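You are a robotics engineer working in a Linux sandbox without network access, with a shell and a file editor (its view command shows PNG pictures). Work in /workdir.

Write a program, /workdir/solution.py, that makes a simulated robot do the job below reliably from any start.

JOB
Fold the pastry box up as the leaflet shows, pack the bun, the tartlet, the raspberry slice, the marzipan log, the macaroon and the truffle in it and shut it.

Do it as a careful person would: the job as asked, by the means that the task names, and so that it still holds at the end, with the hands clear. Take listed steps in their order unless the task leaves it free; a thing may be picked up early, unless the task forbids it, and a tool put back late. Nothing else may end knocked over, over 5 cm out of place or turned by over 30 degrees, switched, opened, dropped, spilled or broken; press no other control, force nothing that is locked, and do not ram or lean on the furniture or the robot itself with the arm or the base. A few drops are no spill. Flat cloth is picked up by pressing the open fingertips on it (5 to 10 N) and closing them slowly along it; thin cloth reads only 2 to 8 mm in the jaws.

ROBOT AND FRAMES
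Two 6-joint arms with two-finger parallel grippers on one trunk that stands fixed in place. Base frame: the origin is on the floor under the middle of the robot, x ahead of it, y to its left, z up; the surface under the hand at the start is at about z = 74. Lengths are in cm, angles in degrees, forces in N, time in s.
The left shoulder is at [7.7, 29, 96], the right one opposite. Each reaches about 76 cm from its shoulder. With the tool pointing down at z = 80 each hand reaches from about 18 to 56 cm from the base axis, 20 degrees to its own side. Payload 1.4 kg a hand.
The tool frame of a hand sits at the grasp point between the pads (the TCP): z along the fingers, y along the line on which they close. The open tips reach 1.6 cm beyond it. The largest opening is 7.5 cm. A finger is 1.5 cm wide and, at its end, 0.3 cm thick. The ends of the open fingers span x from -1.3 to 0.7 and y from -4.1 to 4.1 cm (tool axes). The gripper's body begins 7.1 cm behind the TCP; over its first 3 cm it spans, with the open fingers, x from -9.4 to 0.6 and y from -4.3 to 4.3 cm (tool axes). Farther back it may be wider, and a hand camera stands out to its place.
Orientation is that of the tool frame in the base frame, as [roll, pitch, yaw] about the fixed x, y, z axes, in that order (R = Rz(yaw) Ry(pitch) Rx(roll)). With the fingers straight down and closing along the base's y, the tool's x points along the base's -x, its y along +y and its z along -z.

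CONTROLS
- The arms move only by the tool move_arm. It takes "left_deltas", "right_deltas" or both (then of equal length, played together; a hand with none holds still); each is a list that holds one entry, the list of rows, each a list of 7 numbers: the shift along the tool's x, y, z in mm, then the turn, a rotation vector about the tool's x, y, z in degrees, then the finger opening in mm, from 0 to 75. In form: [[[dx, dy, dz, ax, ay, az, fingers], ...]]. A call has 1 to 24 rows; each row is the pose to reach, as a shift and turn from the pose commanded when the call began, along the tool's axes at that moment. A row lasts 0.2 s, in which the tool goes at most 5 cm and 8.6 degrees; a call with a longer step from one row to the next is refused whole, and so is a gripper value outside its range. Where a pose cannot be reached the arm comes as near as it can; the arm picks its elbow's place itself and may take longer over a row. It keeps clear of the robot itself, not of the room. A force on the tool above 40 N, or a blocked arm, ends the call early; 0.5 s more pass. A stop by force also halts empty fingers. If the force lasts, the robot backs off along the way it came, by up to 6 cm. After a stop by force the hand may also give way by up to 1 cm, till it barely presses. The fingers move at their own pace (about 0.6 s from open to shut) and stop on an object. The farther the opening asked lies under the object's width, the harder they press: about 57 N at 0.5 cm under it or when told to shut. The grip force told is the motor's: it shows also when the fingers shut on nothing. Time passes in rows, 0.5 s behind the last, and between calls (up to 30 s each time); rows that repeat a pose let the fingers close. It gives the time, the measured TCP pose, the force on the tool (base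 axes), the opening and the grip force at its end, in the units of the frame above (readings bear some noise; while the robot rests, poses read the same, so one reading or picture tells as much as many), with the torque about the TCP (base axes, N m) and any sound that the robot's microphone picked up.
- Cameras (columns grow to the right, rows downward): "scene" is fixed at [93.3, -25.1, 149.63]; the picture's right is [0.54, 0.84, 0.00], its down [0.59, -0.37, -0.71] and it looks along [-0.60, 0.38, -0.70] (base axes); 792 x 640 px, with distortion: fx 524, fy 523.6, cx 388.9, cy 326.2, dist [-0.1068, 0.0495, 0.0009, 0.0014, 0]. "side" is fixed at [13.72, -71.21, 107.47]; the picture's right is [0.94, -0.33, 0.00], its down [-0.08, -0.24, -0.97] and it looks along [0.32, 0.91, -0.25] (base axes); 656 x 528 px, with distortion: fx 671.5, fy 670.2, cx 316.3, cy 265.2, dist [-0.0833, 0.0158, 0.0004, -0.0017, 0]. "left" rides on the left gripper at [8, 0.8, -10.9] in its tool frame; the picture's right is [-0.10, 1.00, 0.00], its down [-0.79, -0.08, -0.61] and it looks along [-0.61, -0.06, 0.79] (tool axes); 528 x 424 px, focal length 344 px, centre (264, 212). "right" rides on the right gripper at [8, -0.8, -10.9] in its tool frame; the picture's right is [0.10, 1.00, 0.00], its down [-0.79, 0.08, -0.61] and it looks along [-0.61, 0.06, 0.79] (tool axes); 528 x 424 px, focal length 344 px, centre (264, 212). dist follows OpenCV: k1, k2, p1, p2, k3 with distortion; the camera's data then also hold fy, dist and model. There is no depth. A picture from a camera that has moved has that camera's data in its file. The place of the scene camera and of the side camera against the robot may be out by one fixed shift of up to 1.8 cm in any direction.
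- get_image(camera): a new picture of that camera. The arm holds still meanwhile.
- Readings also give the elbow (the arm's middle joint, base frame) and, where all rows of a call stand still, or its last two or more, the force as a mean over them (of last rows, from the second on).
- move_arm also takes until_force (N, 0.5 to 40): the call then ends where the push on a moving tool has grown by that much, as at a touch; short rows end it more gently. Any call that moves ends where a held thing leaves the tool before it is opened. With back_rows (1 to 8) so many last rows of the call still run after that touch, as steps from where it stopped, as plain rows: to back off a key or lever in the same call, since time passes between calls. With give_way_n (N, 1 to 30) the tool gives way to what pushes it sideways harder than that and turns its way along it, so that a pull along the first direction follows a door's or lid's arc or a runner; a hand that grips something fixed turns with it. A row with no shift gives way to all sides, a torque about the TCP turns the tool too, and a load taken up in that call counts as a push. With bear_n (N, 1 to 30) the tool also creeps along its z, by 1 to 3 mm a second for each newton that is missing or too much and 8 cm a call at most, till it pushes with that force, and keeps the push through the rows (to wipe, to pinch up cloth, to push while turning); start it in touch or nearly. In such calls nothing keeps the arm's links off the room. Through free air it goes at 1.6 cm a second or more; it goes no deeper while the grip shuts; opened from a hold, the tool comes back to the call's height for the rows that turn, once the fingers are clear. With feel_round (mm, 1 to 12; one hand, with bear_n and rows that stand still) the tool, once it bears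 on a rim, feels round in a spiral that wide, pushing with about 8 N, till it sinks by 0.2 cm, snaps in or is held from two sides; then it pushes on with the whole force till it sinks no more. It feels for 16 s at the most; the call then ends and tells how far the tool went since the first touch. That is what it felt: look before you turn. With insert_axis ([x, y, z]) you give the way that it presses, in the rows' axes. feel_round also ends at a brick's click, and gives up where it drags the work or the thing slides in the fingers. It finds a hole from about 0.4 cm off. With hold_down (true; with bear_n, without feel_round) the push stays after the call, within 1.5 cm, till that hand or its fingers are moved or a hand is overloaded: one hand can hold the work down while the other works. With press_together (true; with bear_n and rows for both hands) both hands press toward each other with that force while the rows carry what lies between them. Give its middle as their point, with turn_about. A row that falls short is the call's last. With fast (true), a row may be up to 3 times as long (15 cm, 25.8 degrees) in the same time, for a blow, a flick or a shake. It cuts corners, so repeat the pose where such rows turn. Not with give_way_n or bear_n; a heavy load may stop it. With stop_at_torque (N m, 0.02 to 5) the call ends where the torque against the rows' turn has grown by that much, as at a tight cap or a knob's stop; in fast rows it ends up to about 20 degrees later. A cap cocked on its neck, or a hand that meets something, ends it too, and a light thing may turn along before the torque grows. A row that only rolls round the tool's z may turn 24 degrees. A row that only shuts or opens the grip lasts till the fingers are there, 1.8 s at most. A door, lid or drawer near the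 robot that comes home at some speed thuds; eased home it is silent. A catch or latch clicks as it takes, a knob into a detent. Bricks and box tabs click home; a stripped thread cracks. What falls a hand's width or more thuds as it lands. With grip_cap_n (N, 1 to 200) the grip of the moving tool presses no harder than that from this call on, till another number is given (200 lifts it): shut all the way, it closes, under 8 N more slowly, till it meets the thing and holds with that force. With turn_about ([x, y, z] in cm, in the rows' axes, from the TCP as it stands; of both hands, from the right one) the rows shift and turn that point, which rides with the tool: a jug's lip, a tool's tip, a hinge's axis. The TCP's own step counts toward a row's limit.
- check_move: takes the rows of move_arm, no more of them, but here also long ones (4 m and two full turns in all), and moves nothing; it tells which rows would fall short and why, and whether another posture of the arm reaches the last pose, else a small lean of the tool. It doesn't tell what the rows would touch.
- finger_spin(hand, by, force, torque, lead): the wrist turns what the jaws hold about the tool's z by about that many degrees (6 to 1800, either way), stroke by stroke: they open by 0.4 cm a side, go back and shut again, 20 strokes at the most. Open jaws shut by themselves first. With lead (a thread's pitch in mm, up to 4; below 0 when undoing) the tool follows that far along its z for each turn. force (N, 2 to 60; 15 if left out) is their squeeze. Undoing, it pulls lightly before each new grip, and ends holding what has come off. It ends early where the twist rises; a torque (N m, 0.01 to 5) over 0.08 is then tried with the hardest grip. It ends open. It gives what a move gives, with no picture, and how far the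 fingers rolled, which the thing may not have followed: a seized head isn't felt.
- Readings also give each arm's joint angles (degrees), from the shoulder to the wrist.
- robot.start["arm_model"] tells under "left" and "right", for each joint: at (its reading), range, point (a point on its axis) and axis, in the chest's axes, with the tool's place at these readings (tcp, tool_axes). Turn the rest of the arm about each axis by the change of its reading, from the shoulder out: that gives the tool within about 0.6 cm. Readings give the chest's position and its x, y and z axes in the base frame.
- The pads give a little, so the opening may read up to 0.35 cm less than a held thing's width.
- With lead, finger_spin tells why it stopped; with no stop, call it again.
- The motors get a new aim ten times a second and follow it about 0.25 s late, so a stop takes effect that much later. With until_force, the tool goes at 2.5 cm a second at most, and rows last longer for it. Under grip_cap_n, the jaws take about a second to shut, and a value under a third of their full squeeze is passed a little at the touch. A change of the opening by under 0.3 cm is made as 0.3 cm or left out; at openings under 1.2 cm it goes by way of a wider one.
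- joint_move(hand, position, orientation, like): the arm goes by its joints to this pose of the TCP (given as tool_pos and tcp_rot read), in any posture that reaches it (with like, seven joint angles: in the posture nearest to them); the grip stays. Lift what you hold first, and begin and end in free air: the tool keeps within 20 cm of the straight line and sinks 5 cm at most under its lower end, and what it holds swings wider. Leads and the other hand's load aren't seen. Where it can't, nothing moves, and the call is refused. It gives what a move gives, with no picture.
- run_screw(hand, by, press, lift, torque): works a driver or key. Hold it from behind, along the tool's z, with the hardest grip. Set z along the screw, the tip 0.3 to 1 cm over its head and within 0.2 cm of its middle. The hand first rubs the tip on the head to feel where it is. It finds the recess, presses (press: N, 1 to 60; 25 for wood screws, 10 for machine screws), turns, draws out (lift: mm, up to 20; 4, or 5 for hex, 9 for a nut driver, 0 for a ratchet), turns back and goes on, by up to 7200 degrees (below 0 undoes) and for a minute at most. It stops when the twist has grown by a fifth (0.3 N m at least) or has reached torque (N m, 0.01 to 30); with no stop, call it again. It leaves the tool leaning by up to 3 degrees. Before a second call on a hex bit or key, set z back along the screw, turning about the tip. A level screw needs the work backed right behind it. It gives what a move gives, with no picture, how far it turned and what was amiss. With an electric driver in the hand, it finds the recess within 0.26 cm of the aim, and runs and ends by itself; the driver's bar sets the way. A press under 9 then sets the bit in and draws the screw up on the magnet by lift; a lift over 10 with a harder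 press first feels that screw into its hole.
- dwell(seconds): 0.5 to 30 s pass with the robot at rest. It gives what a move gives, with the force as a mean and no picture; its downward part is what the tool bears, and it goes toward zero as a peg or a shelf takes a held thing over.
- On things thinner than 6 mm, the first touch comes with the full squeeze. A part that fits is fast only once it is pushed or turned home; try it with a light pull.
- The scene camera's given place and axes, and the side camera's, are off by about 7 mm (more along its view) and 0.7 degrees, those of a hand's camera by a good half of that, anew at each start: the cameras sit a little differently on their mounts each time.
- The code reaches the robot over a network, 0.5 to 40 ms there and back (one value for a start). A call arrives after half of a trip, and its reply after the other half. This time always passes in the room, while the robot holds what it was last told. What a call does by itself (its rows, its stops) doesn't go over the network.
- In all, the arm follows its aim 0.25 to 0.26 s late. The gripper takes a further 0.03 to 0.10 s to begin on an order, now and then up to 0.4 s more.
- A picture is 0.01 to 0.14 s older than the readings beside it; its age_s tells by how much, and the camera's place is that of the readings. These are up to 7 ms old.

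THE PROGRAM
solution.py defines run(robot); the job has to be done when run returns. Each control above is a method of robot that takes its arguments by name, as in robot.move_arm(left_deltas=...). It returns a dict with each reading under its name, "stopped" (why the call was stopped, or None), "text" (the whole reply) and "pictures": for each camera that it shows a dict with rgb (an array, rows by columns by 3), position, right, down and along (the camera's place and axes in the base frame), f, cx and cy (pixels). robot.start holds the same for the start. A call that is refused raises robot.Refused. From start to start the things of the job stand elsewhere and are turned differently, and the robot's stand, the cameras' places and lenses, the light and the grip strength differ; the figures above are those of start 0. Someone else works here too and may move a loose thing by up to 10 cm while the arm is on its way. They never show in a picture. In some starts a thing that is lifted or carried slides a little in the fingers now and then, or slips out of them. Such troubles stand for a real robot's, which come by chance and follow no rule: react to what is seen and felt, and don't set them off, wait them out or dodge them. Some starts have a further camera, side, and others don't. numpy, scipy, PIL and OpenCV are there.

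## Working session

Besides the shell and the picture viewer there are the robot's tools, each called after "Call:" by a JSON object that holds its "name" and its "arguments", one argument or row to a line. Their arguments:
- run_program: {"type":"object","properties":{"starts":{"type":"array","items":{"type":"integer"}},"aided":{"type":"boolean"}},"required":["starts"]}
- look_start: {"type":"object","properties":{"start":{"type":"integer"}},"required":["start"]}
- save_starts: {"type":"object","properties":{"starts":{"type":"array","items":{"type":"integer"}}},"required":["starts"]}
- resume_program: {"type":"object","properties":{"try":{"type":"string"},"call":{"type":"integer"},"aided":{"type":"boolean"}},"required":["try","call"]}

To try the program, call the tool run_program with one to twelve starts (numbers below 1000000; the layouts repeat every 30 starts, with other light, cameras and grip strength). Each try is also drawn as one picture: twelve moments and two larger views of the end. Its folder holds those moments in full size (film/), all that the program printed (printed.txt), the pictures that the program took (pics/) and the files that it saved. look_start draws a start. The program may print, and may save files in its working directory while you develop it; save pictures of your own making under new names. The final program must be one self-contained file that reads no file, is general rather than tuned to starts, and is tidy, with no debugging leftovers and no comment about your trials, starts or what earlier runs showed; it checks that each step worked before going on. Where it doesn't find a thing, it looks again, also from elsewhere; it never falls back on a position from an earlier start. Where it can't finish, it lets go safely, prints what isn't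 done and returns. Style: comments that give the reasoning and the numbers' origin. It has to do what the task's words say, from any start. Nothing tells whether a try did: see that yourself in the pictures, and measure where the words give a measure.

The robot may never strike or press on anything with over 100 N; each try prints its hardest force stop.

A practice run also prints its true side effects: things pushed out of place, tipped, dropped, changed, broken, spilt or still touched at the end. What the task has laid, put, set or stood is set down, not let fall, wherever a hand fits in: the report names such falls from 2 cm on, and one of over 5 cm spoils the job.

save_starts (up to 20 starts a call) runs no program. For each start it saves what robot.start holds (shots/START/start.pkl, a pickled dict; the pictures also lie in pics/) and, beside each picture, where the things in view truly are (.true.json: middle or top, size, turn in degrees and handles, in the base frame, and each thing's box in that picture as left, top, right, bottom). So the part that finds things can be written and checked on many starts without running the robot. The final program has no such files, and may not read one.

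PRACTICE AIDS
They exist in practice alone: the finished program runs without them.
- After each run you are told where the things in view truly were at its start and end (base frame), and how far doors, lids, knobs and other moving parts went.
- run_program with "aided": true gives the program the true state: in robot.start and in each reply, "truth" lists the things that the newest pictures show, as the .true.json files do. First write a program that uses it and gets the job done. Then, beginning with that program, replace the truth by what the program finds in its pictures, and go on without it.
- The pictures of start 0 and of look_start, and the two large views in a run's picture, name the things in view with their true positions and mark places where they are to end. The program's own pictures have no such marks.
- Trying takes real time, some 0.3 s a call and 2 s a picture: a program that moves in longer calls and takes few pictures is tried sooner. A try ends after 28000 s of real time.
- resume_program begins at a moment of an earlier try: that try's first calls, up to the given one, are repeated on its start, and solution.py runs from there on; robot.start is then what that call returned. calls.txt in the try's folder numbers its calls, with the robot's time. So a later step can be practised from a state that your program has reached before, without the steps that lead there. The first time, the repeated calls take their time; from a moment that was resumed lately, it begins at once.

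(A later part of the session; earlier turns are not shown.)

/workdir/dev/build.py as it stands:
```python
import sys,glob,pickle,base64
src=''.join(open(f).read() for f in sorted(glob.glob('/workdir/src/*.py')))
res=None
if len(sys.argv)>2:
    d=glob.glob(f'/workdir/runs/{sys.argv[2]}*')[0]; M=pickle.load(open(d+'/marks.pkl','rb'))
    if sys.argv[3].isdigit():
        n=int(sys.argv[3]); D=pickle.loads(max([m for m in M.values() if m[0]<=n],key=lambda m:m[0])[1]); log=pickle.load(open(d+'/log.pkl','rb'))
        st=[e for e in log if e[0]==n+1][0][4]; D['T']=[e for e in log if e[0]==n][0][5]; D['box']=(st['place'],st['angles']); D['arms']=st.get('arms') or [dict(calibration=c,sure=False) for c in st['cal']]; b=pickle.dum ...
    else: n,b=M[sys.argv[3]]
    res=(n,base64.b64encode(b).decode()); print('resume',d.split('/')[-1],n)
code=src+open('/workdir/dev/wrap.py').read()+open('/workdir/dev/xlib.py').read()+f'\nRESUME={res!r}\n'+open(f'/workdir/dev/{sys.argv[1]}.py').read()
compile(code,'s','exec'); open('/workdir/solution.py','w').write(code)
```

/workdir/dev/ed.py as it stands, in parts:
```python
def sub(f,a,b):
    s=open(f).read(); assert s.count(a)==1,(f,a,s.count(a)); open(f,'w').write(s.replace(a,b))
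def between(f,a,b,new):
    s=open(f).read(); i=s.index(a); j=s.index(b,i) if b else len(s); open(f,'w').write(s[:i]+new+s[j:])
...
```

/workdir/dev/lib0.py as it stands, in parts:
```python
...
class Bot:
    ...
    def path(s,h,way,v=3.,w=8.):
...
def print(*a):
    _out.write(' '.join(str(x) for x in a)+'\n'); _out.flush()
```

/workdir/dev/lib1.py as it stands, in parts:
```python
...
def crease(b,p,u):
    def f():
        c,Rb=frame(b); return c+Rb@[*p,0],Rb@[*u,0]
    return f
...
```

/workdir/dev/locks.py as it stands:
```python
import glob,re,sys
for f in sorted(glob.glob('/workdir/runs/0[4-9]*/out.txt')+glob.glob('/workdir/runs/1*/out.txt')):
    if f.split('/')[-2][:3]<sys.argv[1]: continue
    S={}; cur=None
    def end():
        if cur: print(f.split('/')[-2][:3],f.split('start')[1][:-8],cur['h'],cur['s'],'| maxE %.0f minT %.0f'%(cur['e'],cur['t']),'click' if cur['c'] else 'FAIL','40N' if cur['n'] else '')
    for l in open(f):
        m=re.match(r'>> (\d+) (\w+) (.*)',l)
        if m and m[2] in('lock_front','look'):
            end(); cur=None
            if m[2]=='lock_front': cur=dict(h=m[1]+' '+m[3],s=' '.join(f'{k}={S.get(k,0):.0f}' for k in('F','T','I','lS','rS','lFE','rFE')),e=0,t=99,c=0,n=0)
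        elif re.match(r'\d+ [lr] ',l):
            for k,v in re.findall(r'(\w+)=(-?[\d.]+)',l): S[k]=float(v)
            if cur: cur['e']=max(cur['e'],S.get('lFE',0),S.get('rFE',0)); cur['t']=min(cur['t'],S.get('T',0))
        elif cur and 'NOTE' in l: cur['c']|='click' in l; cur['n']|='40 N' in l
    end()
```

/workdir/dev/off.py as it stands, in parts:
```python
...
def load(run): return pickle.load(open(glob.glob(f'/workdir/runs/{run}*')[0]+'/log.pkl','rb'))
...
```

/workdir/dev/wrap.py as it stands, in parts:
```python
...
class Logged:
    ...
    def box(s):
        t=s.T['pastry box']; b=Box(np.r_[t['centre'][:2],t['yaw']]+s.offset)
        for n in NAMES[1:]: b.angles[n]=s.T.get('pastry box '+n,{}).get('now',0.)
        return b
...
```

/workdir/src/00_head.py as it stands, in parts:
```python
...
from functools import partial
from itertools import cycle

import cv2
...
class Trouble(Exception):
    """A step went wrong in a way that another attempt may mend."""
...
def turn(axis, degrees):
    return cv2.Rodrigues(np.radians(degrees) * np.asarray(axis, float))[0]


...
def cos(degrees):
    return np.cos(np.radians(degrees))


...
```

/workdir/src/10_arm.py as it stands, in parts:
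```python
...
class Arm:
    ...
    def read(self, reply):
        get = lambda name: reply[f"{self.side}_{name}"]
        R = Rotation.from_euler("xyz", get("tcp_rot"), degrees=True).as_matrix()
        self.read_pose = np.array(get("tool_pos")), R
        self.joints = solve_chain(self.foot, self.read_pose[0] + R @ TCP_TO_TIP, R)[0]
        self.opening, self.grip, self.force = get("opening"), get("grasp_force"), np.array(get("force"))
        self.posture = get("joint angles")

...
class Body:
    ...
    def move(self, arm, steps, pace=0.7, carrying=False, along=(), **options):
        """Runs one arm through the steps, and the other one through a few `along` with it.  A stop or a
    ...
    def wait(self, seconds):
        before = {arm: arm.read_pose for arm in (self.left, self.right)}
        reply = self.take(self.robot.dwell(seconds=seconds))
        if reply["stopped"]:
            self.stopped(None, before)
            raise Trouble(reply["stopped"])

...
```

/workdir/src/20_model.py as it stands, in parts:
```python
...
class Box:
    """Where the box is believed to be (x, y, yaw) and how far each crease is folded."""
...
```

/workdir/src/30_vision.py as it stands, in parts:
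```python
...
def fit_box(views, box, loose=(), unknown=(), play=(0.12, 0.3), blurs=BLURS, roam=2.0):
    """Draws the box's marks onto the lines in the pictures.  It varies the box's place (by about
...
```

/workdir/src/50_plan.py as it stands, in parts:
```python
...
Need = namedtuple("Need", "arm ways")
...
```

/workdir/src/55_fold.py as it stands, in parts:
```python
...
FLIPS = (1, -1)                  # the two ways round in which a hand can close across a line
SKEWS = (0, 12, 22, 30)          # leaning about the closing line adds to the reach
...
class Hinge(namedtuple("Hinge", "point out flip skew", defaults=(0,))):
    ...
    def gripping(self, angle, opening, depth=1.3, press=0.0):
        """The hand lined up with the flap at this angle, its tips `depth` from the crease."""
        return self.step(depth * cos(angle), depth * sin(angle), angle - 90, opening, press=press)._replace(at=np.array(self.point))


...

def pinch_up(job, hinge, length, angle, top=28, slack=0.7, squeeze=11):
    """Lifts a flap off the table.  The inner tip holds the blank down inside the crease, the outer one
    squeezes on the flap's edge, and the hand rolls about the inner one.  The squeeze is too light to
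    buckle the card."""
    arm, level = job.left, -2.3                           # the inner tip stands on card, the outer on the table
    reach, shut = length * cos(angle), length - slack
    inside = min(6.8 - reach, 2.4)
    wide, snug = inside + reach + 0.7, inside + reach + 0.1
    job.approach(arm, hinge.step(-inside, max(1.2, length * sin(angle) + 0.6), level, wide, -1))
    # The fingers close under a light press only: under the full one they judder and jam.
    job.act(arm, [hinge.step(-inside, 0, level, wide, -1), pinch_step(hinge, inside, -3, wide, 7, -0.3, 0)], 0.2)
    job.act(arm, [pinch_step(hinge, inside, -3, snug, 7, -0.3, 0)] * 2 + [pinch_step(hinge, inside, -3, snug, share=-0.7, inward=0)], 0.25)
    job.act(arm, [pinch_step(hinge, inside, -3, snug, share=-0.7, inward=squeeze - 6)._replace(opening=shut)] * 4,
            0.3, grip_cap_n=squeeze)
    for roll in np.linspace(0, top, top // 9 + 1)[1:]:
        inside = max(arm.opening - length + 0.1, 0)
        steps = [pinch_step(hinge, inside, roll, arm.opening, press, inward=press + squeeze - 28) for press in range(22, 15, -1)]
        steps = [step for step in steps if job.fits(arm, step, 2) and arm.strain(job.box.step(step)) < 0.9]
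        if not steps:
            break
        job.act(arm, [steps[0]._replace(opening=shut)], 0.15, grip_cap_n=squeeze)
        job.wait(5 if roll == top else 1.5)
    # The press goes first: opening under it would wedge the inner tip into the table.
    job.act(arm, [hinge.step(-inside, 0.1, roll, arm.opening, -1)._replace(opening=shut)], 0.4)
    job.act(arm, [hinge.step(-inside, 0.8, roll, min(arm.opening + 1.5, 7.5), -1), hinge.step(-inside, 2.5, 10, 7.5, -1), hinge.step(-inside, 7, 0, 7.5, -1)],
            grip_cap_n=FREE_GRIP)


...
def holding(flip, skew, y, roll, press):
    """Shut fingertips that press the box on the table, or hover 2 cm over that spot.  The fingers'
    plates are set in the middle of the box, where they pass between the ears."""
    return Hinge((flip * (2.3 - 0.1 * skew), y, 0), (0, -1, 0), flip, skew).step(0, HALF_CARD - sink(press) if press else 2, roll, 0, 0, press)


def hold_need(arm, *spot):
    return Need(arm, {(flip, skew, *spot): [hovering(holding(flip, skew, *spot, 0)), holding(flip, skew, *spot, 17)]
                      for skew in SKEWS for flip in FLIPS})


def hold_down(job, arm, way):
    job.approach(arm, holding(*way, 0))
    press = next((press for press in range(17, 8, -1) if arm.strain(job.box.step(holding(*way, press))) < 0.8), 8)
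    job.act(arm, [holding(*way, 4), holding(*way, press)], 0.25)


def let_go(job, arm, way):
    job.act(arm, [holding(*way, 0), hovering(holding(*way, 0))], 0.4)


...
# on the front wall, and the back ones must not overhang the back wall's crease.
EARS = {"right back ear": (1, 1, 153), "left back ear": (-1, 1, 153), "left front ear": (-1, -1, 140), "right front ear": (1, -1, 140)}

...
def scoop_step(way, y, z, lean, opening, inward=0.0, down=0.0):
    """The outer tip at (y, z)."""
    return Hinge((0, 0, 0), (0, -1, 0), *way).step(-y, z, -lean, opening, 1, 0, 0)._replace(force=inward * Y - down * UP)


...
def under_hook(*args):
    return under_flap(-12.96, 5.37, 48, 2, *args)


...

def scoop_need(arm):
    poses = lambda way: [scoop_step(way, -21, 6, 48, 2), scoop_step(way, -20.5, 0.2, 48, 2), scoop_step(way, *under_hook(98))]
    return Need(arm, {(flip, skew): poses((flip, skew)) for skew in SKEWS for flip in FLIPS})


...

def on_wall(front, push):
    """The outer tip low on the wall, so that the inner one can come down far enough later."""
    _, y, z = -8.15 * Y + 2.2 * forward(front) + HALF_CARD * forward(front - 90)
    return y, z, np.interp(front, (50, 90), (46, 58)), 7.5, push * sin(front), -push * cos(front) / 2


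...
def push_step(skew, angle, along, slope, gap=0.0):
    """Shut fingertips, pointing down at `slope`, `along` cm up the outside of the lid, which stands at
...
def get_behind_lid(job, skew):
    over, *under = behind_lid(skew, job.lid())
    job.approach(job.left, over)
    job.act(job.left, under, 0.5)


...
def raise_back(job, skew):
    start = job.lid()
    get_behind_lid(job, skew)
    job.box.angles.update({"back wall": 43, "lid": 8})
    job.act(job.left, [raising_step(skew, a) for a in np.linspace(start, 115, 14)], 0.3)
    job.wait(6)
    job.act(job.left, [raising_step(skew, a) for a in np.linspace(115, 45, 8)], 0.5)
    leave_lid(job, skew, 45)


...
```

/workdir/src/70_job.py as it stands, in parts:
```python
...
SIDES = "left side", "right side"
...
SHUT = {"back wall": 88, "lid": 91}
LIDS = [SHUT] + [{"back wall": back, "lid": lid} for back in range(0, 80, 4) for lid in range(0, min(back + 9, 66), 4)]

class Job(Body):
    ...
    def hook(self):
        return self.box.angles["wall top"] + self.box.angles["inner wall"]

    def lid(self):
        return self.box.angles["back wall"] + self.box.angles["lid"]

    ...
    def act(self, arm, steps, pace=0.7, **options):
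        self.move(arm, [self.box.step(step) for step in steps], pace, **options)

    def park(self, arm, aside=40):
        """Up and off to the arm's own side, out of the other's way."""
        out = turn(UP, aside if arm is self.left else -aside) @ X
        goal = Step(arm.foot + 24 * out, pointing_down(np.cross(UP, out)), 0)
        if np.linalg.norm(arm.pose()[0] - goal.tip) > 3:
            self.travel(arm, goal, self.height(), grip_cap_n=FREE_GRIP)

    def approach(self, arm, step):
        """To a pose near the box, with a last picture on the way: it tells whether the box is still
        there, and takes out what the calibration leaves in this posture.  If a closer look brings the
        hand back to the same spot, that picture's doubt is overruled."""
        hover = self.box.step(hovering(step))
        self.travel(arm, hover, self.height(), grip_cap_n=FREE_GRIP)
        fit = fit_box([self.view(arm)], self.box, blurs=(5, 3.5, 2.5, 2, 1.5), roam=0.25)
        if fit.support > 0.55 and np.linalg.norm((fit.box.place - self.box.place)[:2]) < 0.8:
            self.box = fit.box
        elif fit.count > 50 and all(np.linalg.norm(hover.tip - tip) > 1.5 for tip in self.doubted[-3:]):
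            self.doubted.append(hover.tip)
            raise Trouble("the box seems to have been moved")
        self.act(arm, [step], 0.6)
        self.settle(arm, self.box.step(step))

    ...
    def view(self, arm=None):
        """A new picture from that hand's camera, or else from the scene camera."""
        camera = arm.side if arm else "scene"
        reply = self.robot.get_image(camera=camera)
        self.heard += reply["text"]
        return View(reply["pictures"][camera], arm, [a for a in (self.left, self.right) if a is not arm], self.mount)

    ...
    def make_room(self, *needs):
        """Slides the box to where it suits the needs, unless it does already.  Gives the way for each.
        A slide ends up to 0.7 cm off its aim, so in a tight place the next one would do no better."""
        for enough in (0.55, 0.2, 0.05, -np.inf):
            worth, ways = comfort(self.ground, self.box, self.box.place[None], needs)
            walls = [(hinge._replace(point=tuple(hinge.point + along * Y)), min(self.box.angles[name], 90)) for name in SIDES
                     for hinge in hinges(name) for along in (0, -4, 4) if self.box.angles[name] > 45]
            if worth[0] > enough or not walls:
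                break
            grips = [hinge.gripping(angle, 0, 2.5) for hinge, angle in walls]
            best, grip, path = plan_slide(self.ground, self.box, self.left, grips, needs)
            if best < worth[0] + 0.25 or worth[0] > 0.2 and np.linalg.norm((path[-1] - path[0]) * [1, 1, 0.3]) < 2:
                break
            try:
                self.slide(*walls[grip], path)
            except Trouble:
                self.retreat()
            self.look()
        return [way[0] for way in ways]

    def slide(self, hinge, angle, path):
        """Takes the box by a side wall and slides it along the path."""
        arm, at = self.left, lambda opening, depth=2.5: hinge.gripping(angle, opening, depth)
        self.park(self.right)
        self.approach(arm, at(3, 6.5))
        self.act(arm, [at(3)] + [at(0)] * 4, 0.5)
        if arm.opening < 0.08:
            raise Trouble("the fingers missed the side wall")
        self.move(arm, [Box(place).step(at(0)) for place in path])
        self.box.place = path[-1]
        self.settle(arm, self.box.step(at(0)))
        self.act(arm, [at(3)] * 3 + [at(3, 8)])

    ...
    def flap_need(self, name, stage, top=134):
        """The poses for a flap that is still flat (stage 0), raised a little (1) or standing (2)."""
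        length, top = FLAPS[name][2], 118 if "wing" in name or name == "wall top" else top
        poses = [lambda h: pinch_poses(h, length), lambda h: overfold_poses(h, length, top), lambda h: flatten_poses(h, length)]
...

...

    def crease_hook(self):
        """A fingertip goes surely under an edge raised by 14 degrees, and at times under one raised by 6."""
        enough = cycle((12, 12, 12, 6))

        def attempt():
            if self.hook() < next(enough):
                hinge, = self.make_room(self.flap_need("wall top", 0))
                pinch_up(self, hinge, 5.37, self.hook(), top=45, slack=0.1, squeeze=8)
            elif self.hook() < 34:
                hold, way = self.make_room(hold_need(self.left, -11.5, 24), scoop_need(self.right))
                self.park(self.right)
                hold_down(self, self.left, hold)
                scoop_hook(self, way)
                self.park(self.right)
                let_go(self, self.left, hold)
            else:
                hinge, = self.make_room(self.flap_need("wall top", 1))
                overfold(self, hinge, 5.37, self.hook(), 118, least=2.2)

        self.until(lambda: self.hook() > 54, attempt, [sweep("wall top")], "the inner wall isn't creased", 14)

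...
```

```bash
cd /workdir; cat src/50_plan.py; cat dev/l.sh; cat dev/ed.py
```

```text
# -------------------------------------------------------------------------- a place for each step

# No one place of the box suits every fold, and the table has little room to spare.  So each step
# names its needs: for a hand, the poses (in the box's frame) of each way in which it could be done.
Need = namedtuple("Need", "arm ways")
COMFORT = np.array([6.0, 1.5, 2.0])     # to spare: degrees in the joints, cm to obstacles, cm to the table's edge
HOME = np.array([37, 22, 0])            # the place that suits most steps; staying near it saves moves


def margins(arm, step, places):
    turns = yaw_turns(places[:, 2])
    return arm.margin(np.c_[places[:, :2], np.full(len(places), TABLE)] + turns @ step.tip, turns @ step.R)


def hand_points(arm, step):
    """The hand's outermost points: fingertips, finger roots and plates, camera."""
    half = step.opening / 2
    points = [(x, sign * (half + y), z) for x, y, z in ((0, 0.3, 0), (0, 1.4, -3.5), (0, 2.8, -8), (-9.4, 2.8, -7)) for sign in (1, -1)]
    return step.tip + np.array(points + [arm.camera_place + 2.5 * X]) @ step.R.T


def box_comfort(ground, box, places):
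    room = ground.room_for(places, box.marks()[MARK_KIND == CUT][::4])
    return room / COMFORT[1], (places[:, 0] - 7 - ground.edge) / COMFORT[2]


def comfort(ground, box, places, needs):
    """How well each place suits the needs (1 is well, 0 is barely), and the best way for each need."""
    total, chosen = np.minimum(np.minimum(*box_comfort(ground, box, places)), 1.8), []
    for arm, ways in needs:
        scores = []
        for steps in ways.values():
            score = np.where(total > -1.5, 3.0, -2)
            for step in steps:
                live = np.flatnonzero(score > -1.5)
                parts = [score[live], margins(arm, step, places[live]) / COMFORT[0],
                         ground.room_for(places[live], hand_points(arm, step)) / COMFORT[1] + 0.5]
                if step.force is not None and step.force[2] < -5:     # a press needs the table under it
                    parts.append((places[live, 0] + (yaw_turns(places[live, 2]) @ step.at)[:, 0] - ground.edge) / COMFORT[2])
                score[live] = np.min(parts, 0)
            scores.append(score)
        # Ways are listed best first; a later one has to be clearly easier.
        preferred = np.argmax(np.minimum(scores, 1) - 0.02 * np.arange(len(ways))[:, None], 0)
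        total = np.minimum(total, np.max(scores, 0))
        chosen.append([list(ways)[k] for k in preferred])
    return total, chosen


def plan_slide(ground, box, arm, grips, needs):
    """The place that suits the needs best, and the grip and the path that take the box there."""
    axes = [np.arange(box.place[k] - (box.place[k] - low) // 1, high) for k, low, high in ((0, 22, 56), (1, 0, 46))]
    axes.append(box.place[2] + np.arange(-129, 130, 3))
    places = grid(*axes)
    index = np.arange(len(places)).reshape([len(axis) for axis in axes])
    start = np.abs(places - box.place).sum(1).argmin()
    room, support = box_comfort(ground, box, places)
    toll = 1 + 10 * np.clip(1.5 - room, 0, 10) ** 2 + 4 * np.clip(-2 - support, 0, 10) ** 2
    a, b = (np.concatenate([np.moveaxis(index, k, 0)[part].ravel() for k in range(3)]) for part in (slice(-1), slice(1, None)))

    routes = []
    for step in grips:
        dear = toll + 10 * np.clip(4 - margins(arm, step, places), 0, 30) ** 2
        graph = coo_matrix(((dear[a] + dear[b]) / 2, (a, b)), shape=(len(places),) * 2)
        routes.append((*dijkstra(graph, directed=False, indices=start, return_predecessors=True), dear))
    costs = np.array([cost + dear[start] for cost, _, dear in routes])
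    goals = np.flatnonzero((room > -0.5) & (support > -0.5) & (costs.min(0) < costs.min() + 6000))
    if not len(goals):
        return -np.inf, None, None
    worth = comfort(ground, box, places[goals], needs)[0]
    best = np.argmax(np.minimum(worth, 1.1) - 0.1 * np.log1p(costs.min(0)[goals] / 30) - costs.min(0)[goals] / 1000 - np.linalg.norm((places[goals] - HOME) / [40, 40, 100], axis=1))
    choice = costs[:, goals[best]].argmin()
    path = [goals[best]]
    while path[-1] != start:
        path.append(routes[choice][1][path[-1]])
    # A running mean takes the stairs out of the grid's path.
    path = places[path[::-1]]
    padded = np.pad(path, ((2, 4), (0, 0)), "edge")
    return worth[best], choice, np.mean([padded[k:k + len(path) + 2] for k in range(5)], 0)


#!/bin/bash
# l.sh run_start from to
awk -v a=$2 -v b=$3 '($1+0>=a && $1+0<=b) || ($1=="NOTE" && $2>=a && $2<=b)' /workdir/runs/$1/out.txt | cut -c1-${W:-118}; echo
def sub(f,a,b):
    s=open(f).read(); assert s.count(a)==1,(f,a,s.count(a)); open(f,'w').write(s.replace(a,b))
def between(f,a,b,new):
    s=open(f).read(); i=s.index(a); j=s.index(b,i) if b else len(s); open(f,'w').write(s[:i]+new+s[j:])
H,A,M,V,C,G,P,F,K,J=['/workdir/src/'+n+'.py' for n in '00_head 10_arm 20_model 30_vision 40_calibrate 45_ground 50_plan 55_fold 60_pastry 70_job'.split()]
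```

```bash
cd /workdir; python - <<'E'
import pickle
log=pickle.load(open('runs/079_start41/log.pkl','rb'))
T=log[-1][5]
for k,v in T.items():
    if k.startswith('pastry box'): print(k,{a:b for a,b in v.items() if a not in('name','box')})
E
ls start0/pics; ls runs/079_start41 runs/079_start41/* | head -40
```

```text
pastry box {'centre': [39.5, 21.5, 74.1], 'size': [18.3, 16.3, 0.3], 'yaw': 1.0, 'tilt': 0, 'foot_top_z': [74.0, 74.3]}
pastry box inside {'top': [39.5, 21.7, 74.3], 'size': [15.6, 12.6], 'yaw': 1.0}
pastry box wall top {'centre': [39.6, 13.6, 79.0], 'moves': 'turns', 'axis': [-1.0, -0.01, 0.0], 'pivot': [39.6, 13.3, 78.9], 'now': 80.5, 'shut_open': [90.0, 0.0]}
pastry box front wall {'centre': [39.6, 13.3, 76.6], 'moves': 'turns', 'axis': [-1.0, -0.01, 0.0], 'pivot': [39.6, 13.3, 74.1], 'now': 89.5, 'shut_open': [90.0, 0.0]}
pastry box inner wall {'centre': [39.6, 14.0, 76.7], 'handles': [[39.6, 14.1, 75.1]], 'moves': 'turns', 'axis': [-1.0, -0.01, 0.0], 'pivot': [39.6, 14.0, 79.1], 'now': 98.5, 'shut_open': [90.0, 0.0]}
pastry box right front ear {'centre': [45.9, 13.7, 76.6], 'handles': [[43.6, 13.7, 76.2]], 'moves': 'turns', 'axis': [-0.02, 0.0, -1.0], 'pivot': [48.8, 13.8, 76.6], 'now': 89.6, 'shut_open': [90.0, 0.0]}
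pastry box right side {'centre': [48.7, 21.6, 76.6], 'moves': 'turns', 'axis': [0.01, -1.0, 0.0], 'pivot': [48.6, 21.6, 74.1], 'now': 88.7, 'shut_open': [90.0, 0.0]}
pastry box left front ear {'centre': [33.3, 13.6, 76.6], 'handles': [[35.6, 13.6, 75.7]], 'moves': 'turns', 'axis': [-0.02, 0.0, 1.0], 'pivot': [30.4, 13.5, 76.6], 'now': 89.6, 'shut_open': [90.0, 0.0]}
pastry box left side {'centre': [30.3, 21.4, 76.6], 'moves': 'turns', 'axis': [-0.01, 1.0, 0.0], 'pivot': [30.3, 21.4, 74.1], 'now': 88.7, 'shut_open': [90.0, 0.0]}
pastry box back wall {'centre': [39.4, 32.1, 74.2], 'moves': 'turns', 'axis': [1.0, 0.01, 0.0], 'pivot': [39.4, 29.6, 74.1], 'now': 0.1, 'shut_open': [90.0, 0.0]}
pastry box right back ear {'centre': [45.9, 29.4, 76.6], 'handles': [[43.8, 29.4, 76.2]], 'moves': 'turns', 'axis': [0.02, 0.0, 1.0], 'pivot': [48.6, 29.4, 76.6], 'now': 90.1, 'shut_open': [90.0, 0.0]}
pastry box left back ear {'centre': [32.9, 29.3, 76.6], 'handles': [[35.0, 29.3, 75.7]], 'moves': 'turns', 'axis': [0.02, 0.0, -1.0], 'pivot': [30.2, 29.2, 76.6], 'now': 89.2, 'shut_open': [90.0, 0.0]}
pastry box lid {'centre': [39.3, 41.8, 74.1], 'moves': 'turns', 'axis': [1.0, 0.0, 0.0], 'pivot': [39.3, 34.1, 74.2], 'now': -0.0, 'shut_open': [90.0, 0.0]}
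pastry box right lid wing {'centre': [49.9, 42.1, 74.2], 'handles': [[51.2, 43.2, 74.2]], 'moves': 'turns', 'axis': [0.0, -1.0, 0.0], 'pivot': [48.0, 41.8, 74.1], 'now': 0.1, 'shut_open': [90.0, 0.0]}
pastry box left lid wing {'centre': [28.8, 42.1, 74.2], 'handles': [[27.4, 43.2, 74.2]], 'moves': 'turns', 'axis': [0.0, 1.0, 0.0], 'pivot': [30.6, 41.8, 74.1], 'now': 0.2, 'shut_open': [90.0, 0.0]}
pastry box lid flap {'centre': [39.5, 52.0, 74.2], 'handles': [[39.4, 53.2, 74.2]], 'moves': 'turns', 'axis': [1.0, 0.05, 0.0], 'pivot': [39.6, 50.0, 74.2], 'now': 0.0, 'shut_open': [90.0, 0.0]}
pastry box leaflet {'centre': [67.2, 45.7, 87.3], 'size': [42.0, 19.3, 26.5], 'yaw': -85.0, 'tilt': 0, 'foot_top_z': [74.0, 100.5]}
000_left.json
000_left.png
000_right.json
000_right.png
000_scene.json
000_scene.png
000_side.json
000_side.png
runs/079_start41/calls.txt
runs/079_start41/film.png
runs/079_start41/log.pkl
runs/079_start41/marks.pkl
runs/079_start41/out.txt
runs/079_start41/printed.txt
runs/079_start41/solution.py

runs/079_start41:
calls.txt
film
film.png
log.pkl
marks.pkl
out.txt
pics
printed.txt
solution.py

runs/079_start41/film:
00_764s.png
01_805s.png
02_848s.png
03_894s.png
04_943s.png
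05_995s.png
06_995s.png
07_1048s.png
08_1105s.png
09_1163s.png
10_1227s.png
11_1230s.png

runs/079_start41/pics:
343_left.json
343_left.png
346_left.json
346_left.png
366_left.json
366_left.png
```

```bash
cd /workdir; python dev/sum.py 079; bash dev/l.sh 079_start41 396 455 | grep -E "=|NOTE"; bash dev/l.sh 077_start41 247 293 | grep -E "=|NOTE"
```

```text
#### 079_start41 293:pinch →T=6; 318:pinch →T=20; 349:scoop !the box seems to have been moved! →T=20; 365:scoop →T=49; 381:overfold →T=64; 
 [hook 396] 396:slide(37,22,0) →; 414:lift →F=25,T=58,I=4; 434:raise →F=41,T=64/59,I=-0; 455:lock click →F=91,T=72/80,I=99; 
 [front 488] END 488 None
401 l -9.6,0.0,2.79 z8,-0 o0.21 g55 f0,-0,2 lS=83 @40.1,23.1,3.2 t0
402 l -9.8,-0.1,2.82 z9,-0 o0.21 g55 f2,1,1 lS=81 @38.0,21.9,0.2 t0
420 r 0.1,-11.1,6.95 z30,-0 o0.21 g55 f-6,-15,-2 F=50 T=45 I=-3 rFE=80
421 r 0.1,-10.9,7.13 z30,-0 o0.21 g55 f-2,-7,-2 F=53 T=42
422 r -0.0,-12.9,9.71 z30,4 o4.00 g0 f4,9,-0 F=26 T=59 I=0
423 r -13.7,-67.4,21.65 z-0,-0 o0.00 g41 f2,-1,1 rS=80
441 r 0.4,-5.9,6.06 z30,34 o7.49 g0 f-3,-8,-3 F=79 rFE=87 lS=80 lFE=87 lBE=89
443 r 0.3,-10.9,8.55 z29,34 o7.49 g0 f4,3,-3 F=44 lFE=82
444 r -13.9,-67.4,21.60 z0,-0 o0.00 g41 f2,0,-3 rS=79 rFE=82
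258 l 9.2,12.6,2.71 z0,-0 o0.21 g55 f-2,-0,0 rS=90
259 l 4.6,8.4,2.71 z0,-0 o0.21 g56 f-2,1,1 F=-2 I=1 rBE=83
260 l 7.1,3.8,2.71 z0,0 o0.21 g55 f2,-1,-0 F=-2 rBE=153 @39.6,22.7,3.2 t1
262 l 4.3,7.9,7.59 z-0,0 o2.52 g0 f6,-1,-2 F=-1 rS=84 rBE=91 @39.6,22.7,3.2 t0
266 l -9.3,11.3,2.69 z-0,0 o0.21 g55 f-0,-0,1 lS=90 lBE=0
267 l -5.9,8.3,2.63 z-0,-0 o0.21 g55 f2,-1,-0 F=-2 lBE=82
268 l -7.7,4.9,2.71 z-0,0 o0.21 g54 f2,-0,2 lBE=151
270 l -6.0,7.9,7.65 z-0,0 o2.50 g0 f0,-1,-3 F=-1 lS=83 lBE=90
274 l -9.3,-11.4,2.86 z-0,-0 o0.21 g55 f-1,1,1 lS=90 lFE=0
275 l -6.0,-8.7,2.74 z-0,-0 o0.21 g55 f-2,2,1 F=0 lFE=75
276 l -7.0,-5.3,2.73 z-0,0 o0.21 g55 f2,0,1 lFE=139
278 l -6.1,-8.1,7.78 z-1,-0 o2.50 g0 f0,1,-2 lS=84 lFE=82
282 l 9.3,-12.8,2.77 z-0,-0 o0.21 g55 f-3,1,1 rS=89
283 l 4.5,-9.1,2.81 z-0,0 o0.21 g56 f0,-1,1 rFE=76
284 l 6.1,-4.2,2.81 z-0,0 o0.21 g55 f0,-1,-0 rFE=140
286 l 4.4,-8.4,7.74 z-0,0 o2.52 g0 f0,-0,-2 rS=84 rFE=82
287 r -1.8,-16.6,7.07 z-1,45 o0.00 g39 f5,2,-3 I=0 @39.6,22.5,2.2 t0
```

```bash
cd /workdir; cp -r src /tmp/src_before_tilt; python - <<'E'
exec(open('dev/ed.py').read())
sub(F,'''def pinch_up(job, hinge, length, angle, top=28, slack=0.7, squeeze=11):''','''def pinch_up(job, hinge, length, angle):''')
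sub(F,'''    reach, shut = length * cos(angle), length - slack
''','''    reach, shut, top, squeeze = length * cos(angle), length - 0.7, 28, 11
''')
sub(F,'''    for roll in np.linspace(0, top, top // 9 + 1)[1:]:''','''    for roll in np.linspace(0, top, 4)[1:]:''')
sub(F,'''def hold_down(job, arm, way):
    job.approach(arm, holding(*way, 0))
''','''def hold_down(job, arm, way, check=True):
    job.approach(arm, holding(*way, 0), check)
''')
sub(F,'''"left front ear": (-1, -1, 140), "right front ear": (1, -1, 140)}''','''"left front ear": (-1, -1, 150), "right front ear": (1, -1, 150)}''')
between(F,'def scoop_need(arm):','def on_wall(','''def tipping(hinge, angle, pitch, opening, depth=2.5):
    """A grip on a side wall, with the base tipped up about the back wall's crease."""
    step, R = hinge.gripping(angle, opening, depth), turn(X, -pitch)
    return step._replace(tip=8.15 * Y + R @ (step.tip - 8.15 * Y), R=R @ step.R)


def scoop_needs(job):
    poses = lambda way: [scoop_step(way, -21, 6, 48, 2), scoop_step(way, -20.5, 0.8, 48, 2), scoop_step(way, *under_hook(98))]
    return [Need(job.left, {grip: [tipping(*grip, 0, 3, 6.5), tipping(*grip, 6, 0)] for grip in job.handles((0,))}),
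            hold_need(job.left, -11.2, 24),
            Need(job.right, {(flip, skew): poses((flip, skew)) for skew in SKEWS for flip in FLIPS})]


def scoop_hook(job, grip, hold, way):
    """The left hand tips the box onto a fingertip of the right one, and presses the front wall down again.
    That finger then pushes the inner wall up.  A push on its end bends the crease that is farther from
    there; a grip on its faces would bend the nearer one, which has to stay straight."""
    left, right, start, at = job.left, job.right, max(job.hook(), 20), lambda *a: scoop_step(way, *a)
    job.approach(right, at(-21, 2.5, 48, 2))
    job.take_side(*grip)
    job.act(left, [tipping(*grip, 6, 0)], 0.3)
    job.act(right, [at(-20, under_hook(start)[1], 48, 2), at(*under_hook(start))], 0.25)
    job.act(left, [tipping(*grip, 4, 0)] + [tipping(*grip, 4, 3)] * 3 + [tipping(*grip, 4, 3, 8)], 0.5)
    hold_down(job, left, hold, check=False)
    job.act(right, [at(*under_hook(a, 4)) for a in np.linspace(start, 98, 9)], 0.12)
    job.wait(5)
    job.act(right, [at(*under_hook(a)) for a in (80, 60, 45)] + [at(-19, 4, 48, 2), at(-19.5, 7, 48, 2)], 0.4)


''')
sub(J,'''    def approach(self, arm, step):''','''    def approach(self, arm, step, check=True):''')
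between(J,'''        fit = fit_box([self.view(arm)], self.box, blurs=(5, 3.5''','''        self.act(arm, [step], 0.6)''','''        if check:
            fit = fit_box([self.view(arm)], self.box, blurs=(5, 3.5, 2.5, 2, 1.5), roam=0.25)
            if fit.support > 0.55 and np.linalg.norm((fit.box.place - self.box.place)[:2]) < 0.8:
                self.box = fit.box
            elif fit.count > 50 and all(np.linalg.norm(hover.tip - tip) > 1.5 for tip in self.doubted[-3:]):
                self.doubted.append(hover.tip)
                raise Trouble("the box seems to have been moved")
''')
between(J,'''            walls = [(hinge._replace(point''','''            if worth[0] > enough or not walls:''','''            walls = self.handles((0, -4, 4))
''')
between(J,'''    def slide(self, hinge, angle, path):''','''        self.move(arm, [Box(place)''','''    def handles(self, offsets):
        """Grips on the side walls that stand.  They fold a wall a little further in, since one that is
        held open keeps that."""
        return [(hinge._replace(point=tuple(hinge.point + along * Y)), min(self.box.angles[name] + 6, 90)) for name in SIDES
                for hinge in hinges(name) for along in offsets if self.box.angles[name] > 45]

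    def take_side(self, hinge, angle):
        self.approach(self.left, hinge.gripping(angle, 3.4, 6.5))
        self.act(self.left, [hinge.gripping(angle, 3.4, 2.5)] + [hinge.gripping(angle, 0, 2.5)] * 4, 0.5)
        if self.left.opening < 0.08:
            raise Trouble("the fingers missed the side wall")

    def slide(self, hinge, angle, path):
        """Takes the box by a side wall and slides it along the path."""
        arm, at = self.left, lambda opening, depth=2.5: hinge.gripping(angle, opening, depth)
        self.park(self.right)
        self.take_side(hinge, angle)
''')
between(J,'''    def crease_hook(self):''','''            else:
                hinge, = self.make_room(self.flap_need("wall top", 1))''','''    def crease_hook(self):
        def attempt():
            if self.hook() < 34:
                grip, hold, way = self.make_room(*scoop_needs(self))
                self.park(self.left)
                scoop_hook(self, grip, hold, way)
                self.park(self.right)
                let_go(self, self.left, hold)
''')
sub(J,'''"the inner wall isn't creased", 14)''','''"the inner wall isn't creased", 8)''')
sub(H,'from itertools import cycle\n','')
E
grep -n "cycle" src/*.py; cat dev/x11.py; python dev/build.py x11 077_start41 ears
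```

```text
def main(job):
    job.box.angles.update({'left front ear':82,'right front ear':82})
    stages(job,'hook','front')
resume 077_start41 293
```

Call:
{"name": "resume_program", "arguments": {
  "try": "077_start41",
  "call": 293,
  "aided": true
}}

```text
start 41: the program ran to its end; ended at 1084 s after 132 calls; force stops 0; side effects: none; picture: runs/080_start41/film.png
truly, at the start (base frame, cm): pastry box middle [29.8, 14.9, 74.1], turned -24.0 degrees; bun middle [31.7, -38.0, 75.8], turned 140.0 degrees; pastry box inside top [29.9, 15.1, 74.3], turned -24.0 degrees; tartlet middle [24.4, -31.8, 75.6], turned 140.0 degrees; raspberry slice middle [37.2, -31.5, 75.7], turned 140.0 degrees; marzipan log middle [29.9, -25.3, 75.9], turned 140.0 degrees; macaroon middle [42.8, -25.0, 75.9], turned 140.0 degrees; truffle middle [35.4, -18.8, 75.9], turned 140.0 degrees; pastry box wall top middle [24.3, 2.8, 74.1], turned to -0.0 degrees (shut 90.0, open 0.0); pastry box front wall middle [25.5, 5.3, 74.1], turned to -0.0 degrees (shut 90.0, open 0.0); pastry box inner wall middle [23.2, 0.3, 74.1], turned to -0.0 degrees (shut 90.0, open 0.0); pastry box right front ear middle [35.9, 0.4, 74.1], turned to -0.0 degrees (shut 90.0, open 0.0); pastry box right side middle [40.4, 10.2, 74.1], turned to 0.0 degrees (shut 90.0, open 0.0); pastry box left front ear middle [14.9, 9.9, 74.1], turned to -0.0 degrees (shut 90.0, open 0.0); pastry board middle [33.6, -28.4, 74.4], turned 140.0 degrees; pastry box left side middle [19.3, 19.7, 74.1], turned to 0.0 degrees (shut 90.0, open 0.0)
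truly, at the end (base frame, cm): pastry box middle [39.5, 21.9, 74.1], turned 1.0 degrees; bun middle [31.7, -38.0, 75.8], turned 140.0 degrees; pastry box inside top [39.5, 22.1, 74.3], turned 1.0 degrees; tartlet middle [24.4, -31.8, 75.6], turned 140.0 degrees; raspberry slice middle [37.2, -31.5, 75.7], turned 140.0 degrees; marzipan log middle [29.9, -25.3, 75.9], turned 140.0 degrees; macaroon middle [42.8, -25.0, 75.9], turned 140.0 degrees; truffle middle [35.4, -18.8, 75.9], turned 140.0 degrees; pastry box wall top middle [39.7, 14.1, 79.0], turned to 80.5 degrees (shut 90.0, open 0.0); pastry box left front ear middle [33.4, 14.0, 76.6], turned to 89.6 degrees (shut 90.0, open 0.0); pastry box front wall middle [39.7, 13.7, 76.6], turned to 89.5 degrees (shut 90.0, open 0.0); pastry box inner wall middle [39.6, 14.5, 76.7], turned to 98.5 degrees (shut 90.0, open 0.0); pastry box right front ear middle [45.9, 14.2, 76.6], turned to 89.6 degrees (shut 90.0, open 0.0); pastry box left side middle [30.3, 21.8, 76.6], turned to 88.7 degrees (shut 90.0, open 0.0); pastry box right side middle [48.7, 22.1, 76.6], turned to 88.7 degrees (shut 90.0, open 0.0); pastry box left back ear middle [32.9, 29.7, 76.6], turned to 89.5 degrees (shut 90.0, open 0.0)
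truly, parts that move: pastry box wall top turns from 90 (shut) to 0 (open) degrees: -0 at the start, -0.1 to 106.5 on the way, 80.5 at the end; pastry box front wall turns from 90 (shut) to 0 (open) degrees: -0 at the start, -0.1 to 92.5 on the way, 89.5 at the end; pastry box inner wall turns from 90 (shut) to 0 (open) degrees: -0 at the start, -2.7 to 107.9 on the way, 98.5 at the end; pastry box right front ear turns from 90 (shut) to 0 (open) degrees: -0 at the start, -0 to 110.5 on the way, 89.6 at the end; pastry box right side turns from 90 (shut) to 0 (open) degrees: 0 at the start, 0 to 88.7 on the way, 88.7 at the end; pastry box left front ear turns from 90 (shut) to 0 (open) degrees: -0 at the start, -0 to 110.5 on the way, 89.6 at the end; pastry box left side turns from 90 (shut) to 0 (open) degrees: 0 at the start, 0 to 90.6 on the way, 88.7 at the end; pastry box left back ear turns from 90 (shut) to 0 (open) degrees: 89.9 at the start, 89.5 to 89.9 on the way, 89.5 at the end
```

```bash
cd /workdir; python dev/sum.py 080; bash dev/l.sh 080_start41 293 325; python dev/locks.py 080
```

```text
#### 080_start41 294:scoop →T=43; 320:overfold →T=65; 
 [hook 333] 333:slide(37,22,0) →; 350:lift →F=21,T=65,I=-1; 370:raise →F=43,T=65/60,I=0; 391:lock click →F=91,T=72/80,I=100; 
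 [front 425] END 425 None
294 l -14.1,23.4,21.77 z0,0 o0.00 g41 f0,2,0 rS=84 rFE=82 rBE=91 lS=84 lFE=82 lBE=90 @39.6,22.5,2.2 t0
295 r 0.6,-20.1,8.50 z-1,48 o2.00 g0 f-3,-1,1
297 r 0.4,-20.3,3.52 z-0,48 o2.00 g0 f-0,0,3
298 r 0.1,-20.3,3.17 z-1,48 o2.00 g0 f-1,-1,0
299 l -9.2,-0.0,7.90 z1,-0 o3.41 g0 f-0,2,3
301 l -9.2,-0.0,6.77 z1,-0 o3.41 g0 f0,1,1
302 l -9.3,0.0,6.48 z1,0 o3.41 g0 f1,-0,-1
303 l -9.4,-0.0,2.69 z1,-0 o0.21 g54 f0,-0,0 lS=88 @39.9,22.5,2.2 t0
304 l -9.4,0.4,3.43 z1,-6 o0.21 g55 f5,-2,-2 B=6 @39.9,22.5,2.2 t5
305 r -0.5,-17.0,1.75 z0,48 o2.00 g0 f3,1,-1 B=4 @39.9,23.2,3.2 t5
306 l -9.7,-0.0,8.39 z1,-4 o3.02 g0 f0,-2,-2 B=3 lS=84 @39.9,23.2,3.2 t3
307 l -2.3,-11.8,7.98 z1,-24 o0.00 g42 f-3,1,0
308 l -2.4,-11.6,2.47 z0,-24 o0.00 g41 f-0,-0,3
309 l -2.7,-11.5,1.81 z-0,-24 o0.00 g42 f-3,1,2
310 l -2.6,-11.4,-0.28 z0,-23 o0.00 g42 f-4,2,20 T=6 I=6 @39.9,23.3,3.2 t0
311 r -0.4,-12.5,5.13 z1,48 o2.03 g1 f-3,-6,1 T=78.5 I=12
312 r -0.4,-12.5,5.12 z1,48 o2.00 g0 f-2,-5,1 T=80.3 I=10
313 r -0.5,-19.5,7.20 z0,48 o2.00 g0 f0,-0,-2 T=44 I=1
314 r -19.1,-67.7,21.89 z0,-0 o0.00 g42 f2,-1,1
315 l -2.8,-11.7,7.20 z-0,-24 o0.00 g41 f-1,1,-2
316 l -13.4,-15.7,22.05 z12,6 o0.00 g41 f2,0,-1
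318 l -3.0,-3.4,19.59 z-4,-3 o0.00 g41 f-7,2,-3
319 l 4.8,0.7,17.17 z-7,-11 o0.00 g41 f-3,1,-2 B=-0
321 l -1.1,-11.4,13.15 z-1,14 o4.00 g0 f6,-4,0
322 l -2.0,-16.3,8.12 z1,22 o4.00 g0 f-9,9,-2
324 l -2.2,-16.3,5.32 z-0,23 o4.00 g0 f-7,6,0
325 l -2.3,-13.9,1.10 z-1,23 o4.00 g0 f5,-5,-1

080 41 391 (-1, 30) F=45 T=61 I=1 lS=81 rS=82 lFE=82 rFE=82 | maxE 110 minT 55 click 
```

```bash
cd /workdir; python - <<'E'
exec(open('dev/ed.py').read())
sub(F,'''    poses = lambda way: [scoop_step(way, -21, 6, 48, 2), scoop_step(way, -20.5, 0.8, 48, 2), scoop_step(way, *under_hook(98))]
    return [Need(job.left, {grip: [tipping(*grip, 0, 3, 6.5), tipping(*grip, 6, 0)] for grip in job.handles((0,))}),''','''    poses = lambda way: [scoop_step(way, -22, 6, 48, 4.5), scoop_step(way, -22, 0.8, 48, 4.5), scoop_step(way, *under_hook(98))]
    return [Need(job.left, {grip: [tipping(*grip, 0, 3, 6.5), tipping(*grip, 7, 0)] for grip in job.handles((0,))}),''')
between(F,'''    job.approach(right, at(-21, 2.5, 48, 2))''','''    hold_down(job, left, hold, check=False)''','''    job.approach(right, at(-22, 0.9, 48, 4.5))
    job.take_side(*grip)
    job.act(left, [tipping(*grip, 7, 0)], 0.3)
    job.act(right, [at(under_hook(start)[0] + 0.3, under_hook(start)[1] - 0.1, 48, 4.5)], 0.25)
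    job.act(left, [tipping(*grip, 5, 0)] + [tipping(*grip, 5, 3)] * 3 + [tipping(*grip, 5, 3, 8)], 0.5)
''')
sub(F,'''    start = job.lid()
    get_behind_lid(job, skew)
    job.box.angles.update({"back wall": 52, "lid": 52})   # where it springs back to if it isn't held
''','''    start = job.lid()
    if start < 140:
        get_behind_lid(job, skew)
    else:
        job.approach(left, push_step(skew, start, 9, 60, 3))
    job.box.angles.update({"back wall": 52, "lid": 52})   # where it springs back to if it isn't held
''')
sub(J,'''LIDS = [SHUT] + [{"back wall": back, "lid": lid} for back in range(0, 80, 4) for lid in range(0, min(back + 9, 66), 4)]''','''LIDS = [SHUT] + [{"back wall": back, "lid": lid} for back in range(0, 88, 4) for lid in range(0, min(back + 9, 80), 4)]''')
E
python dev/build.py x3
```

```text
(no output)
```

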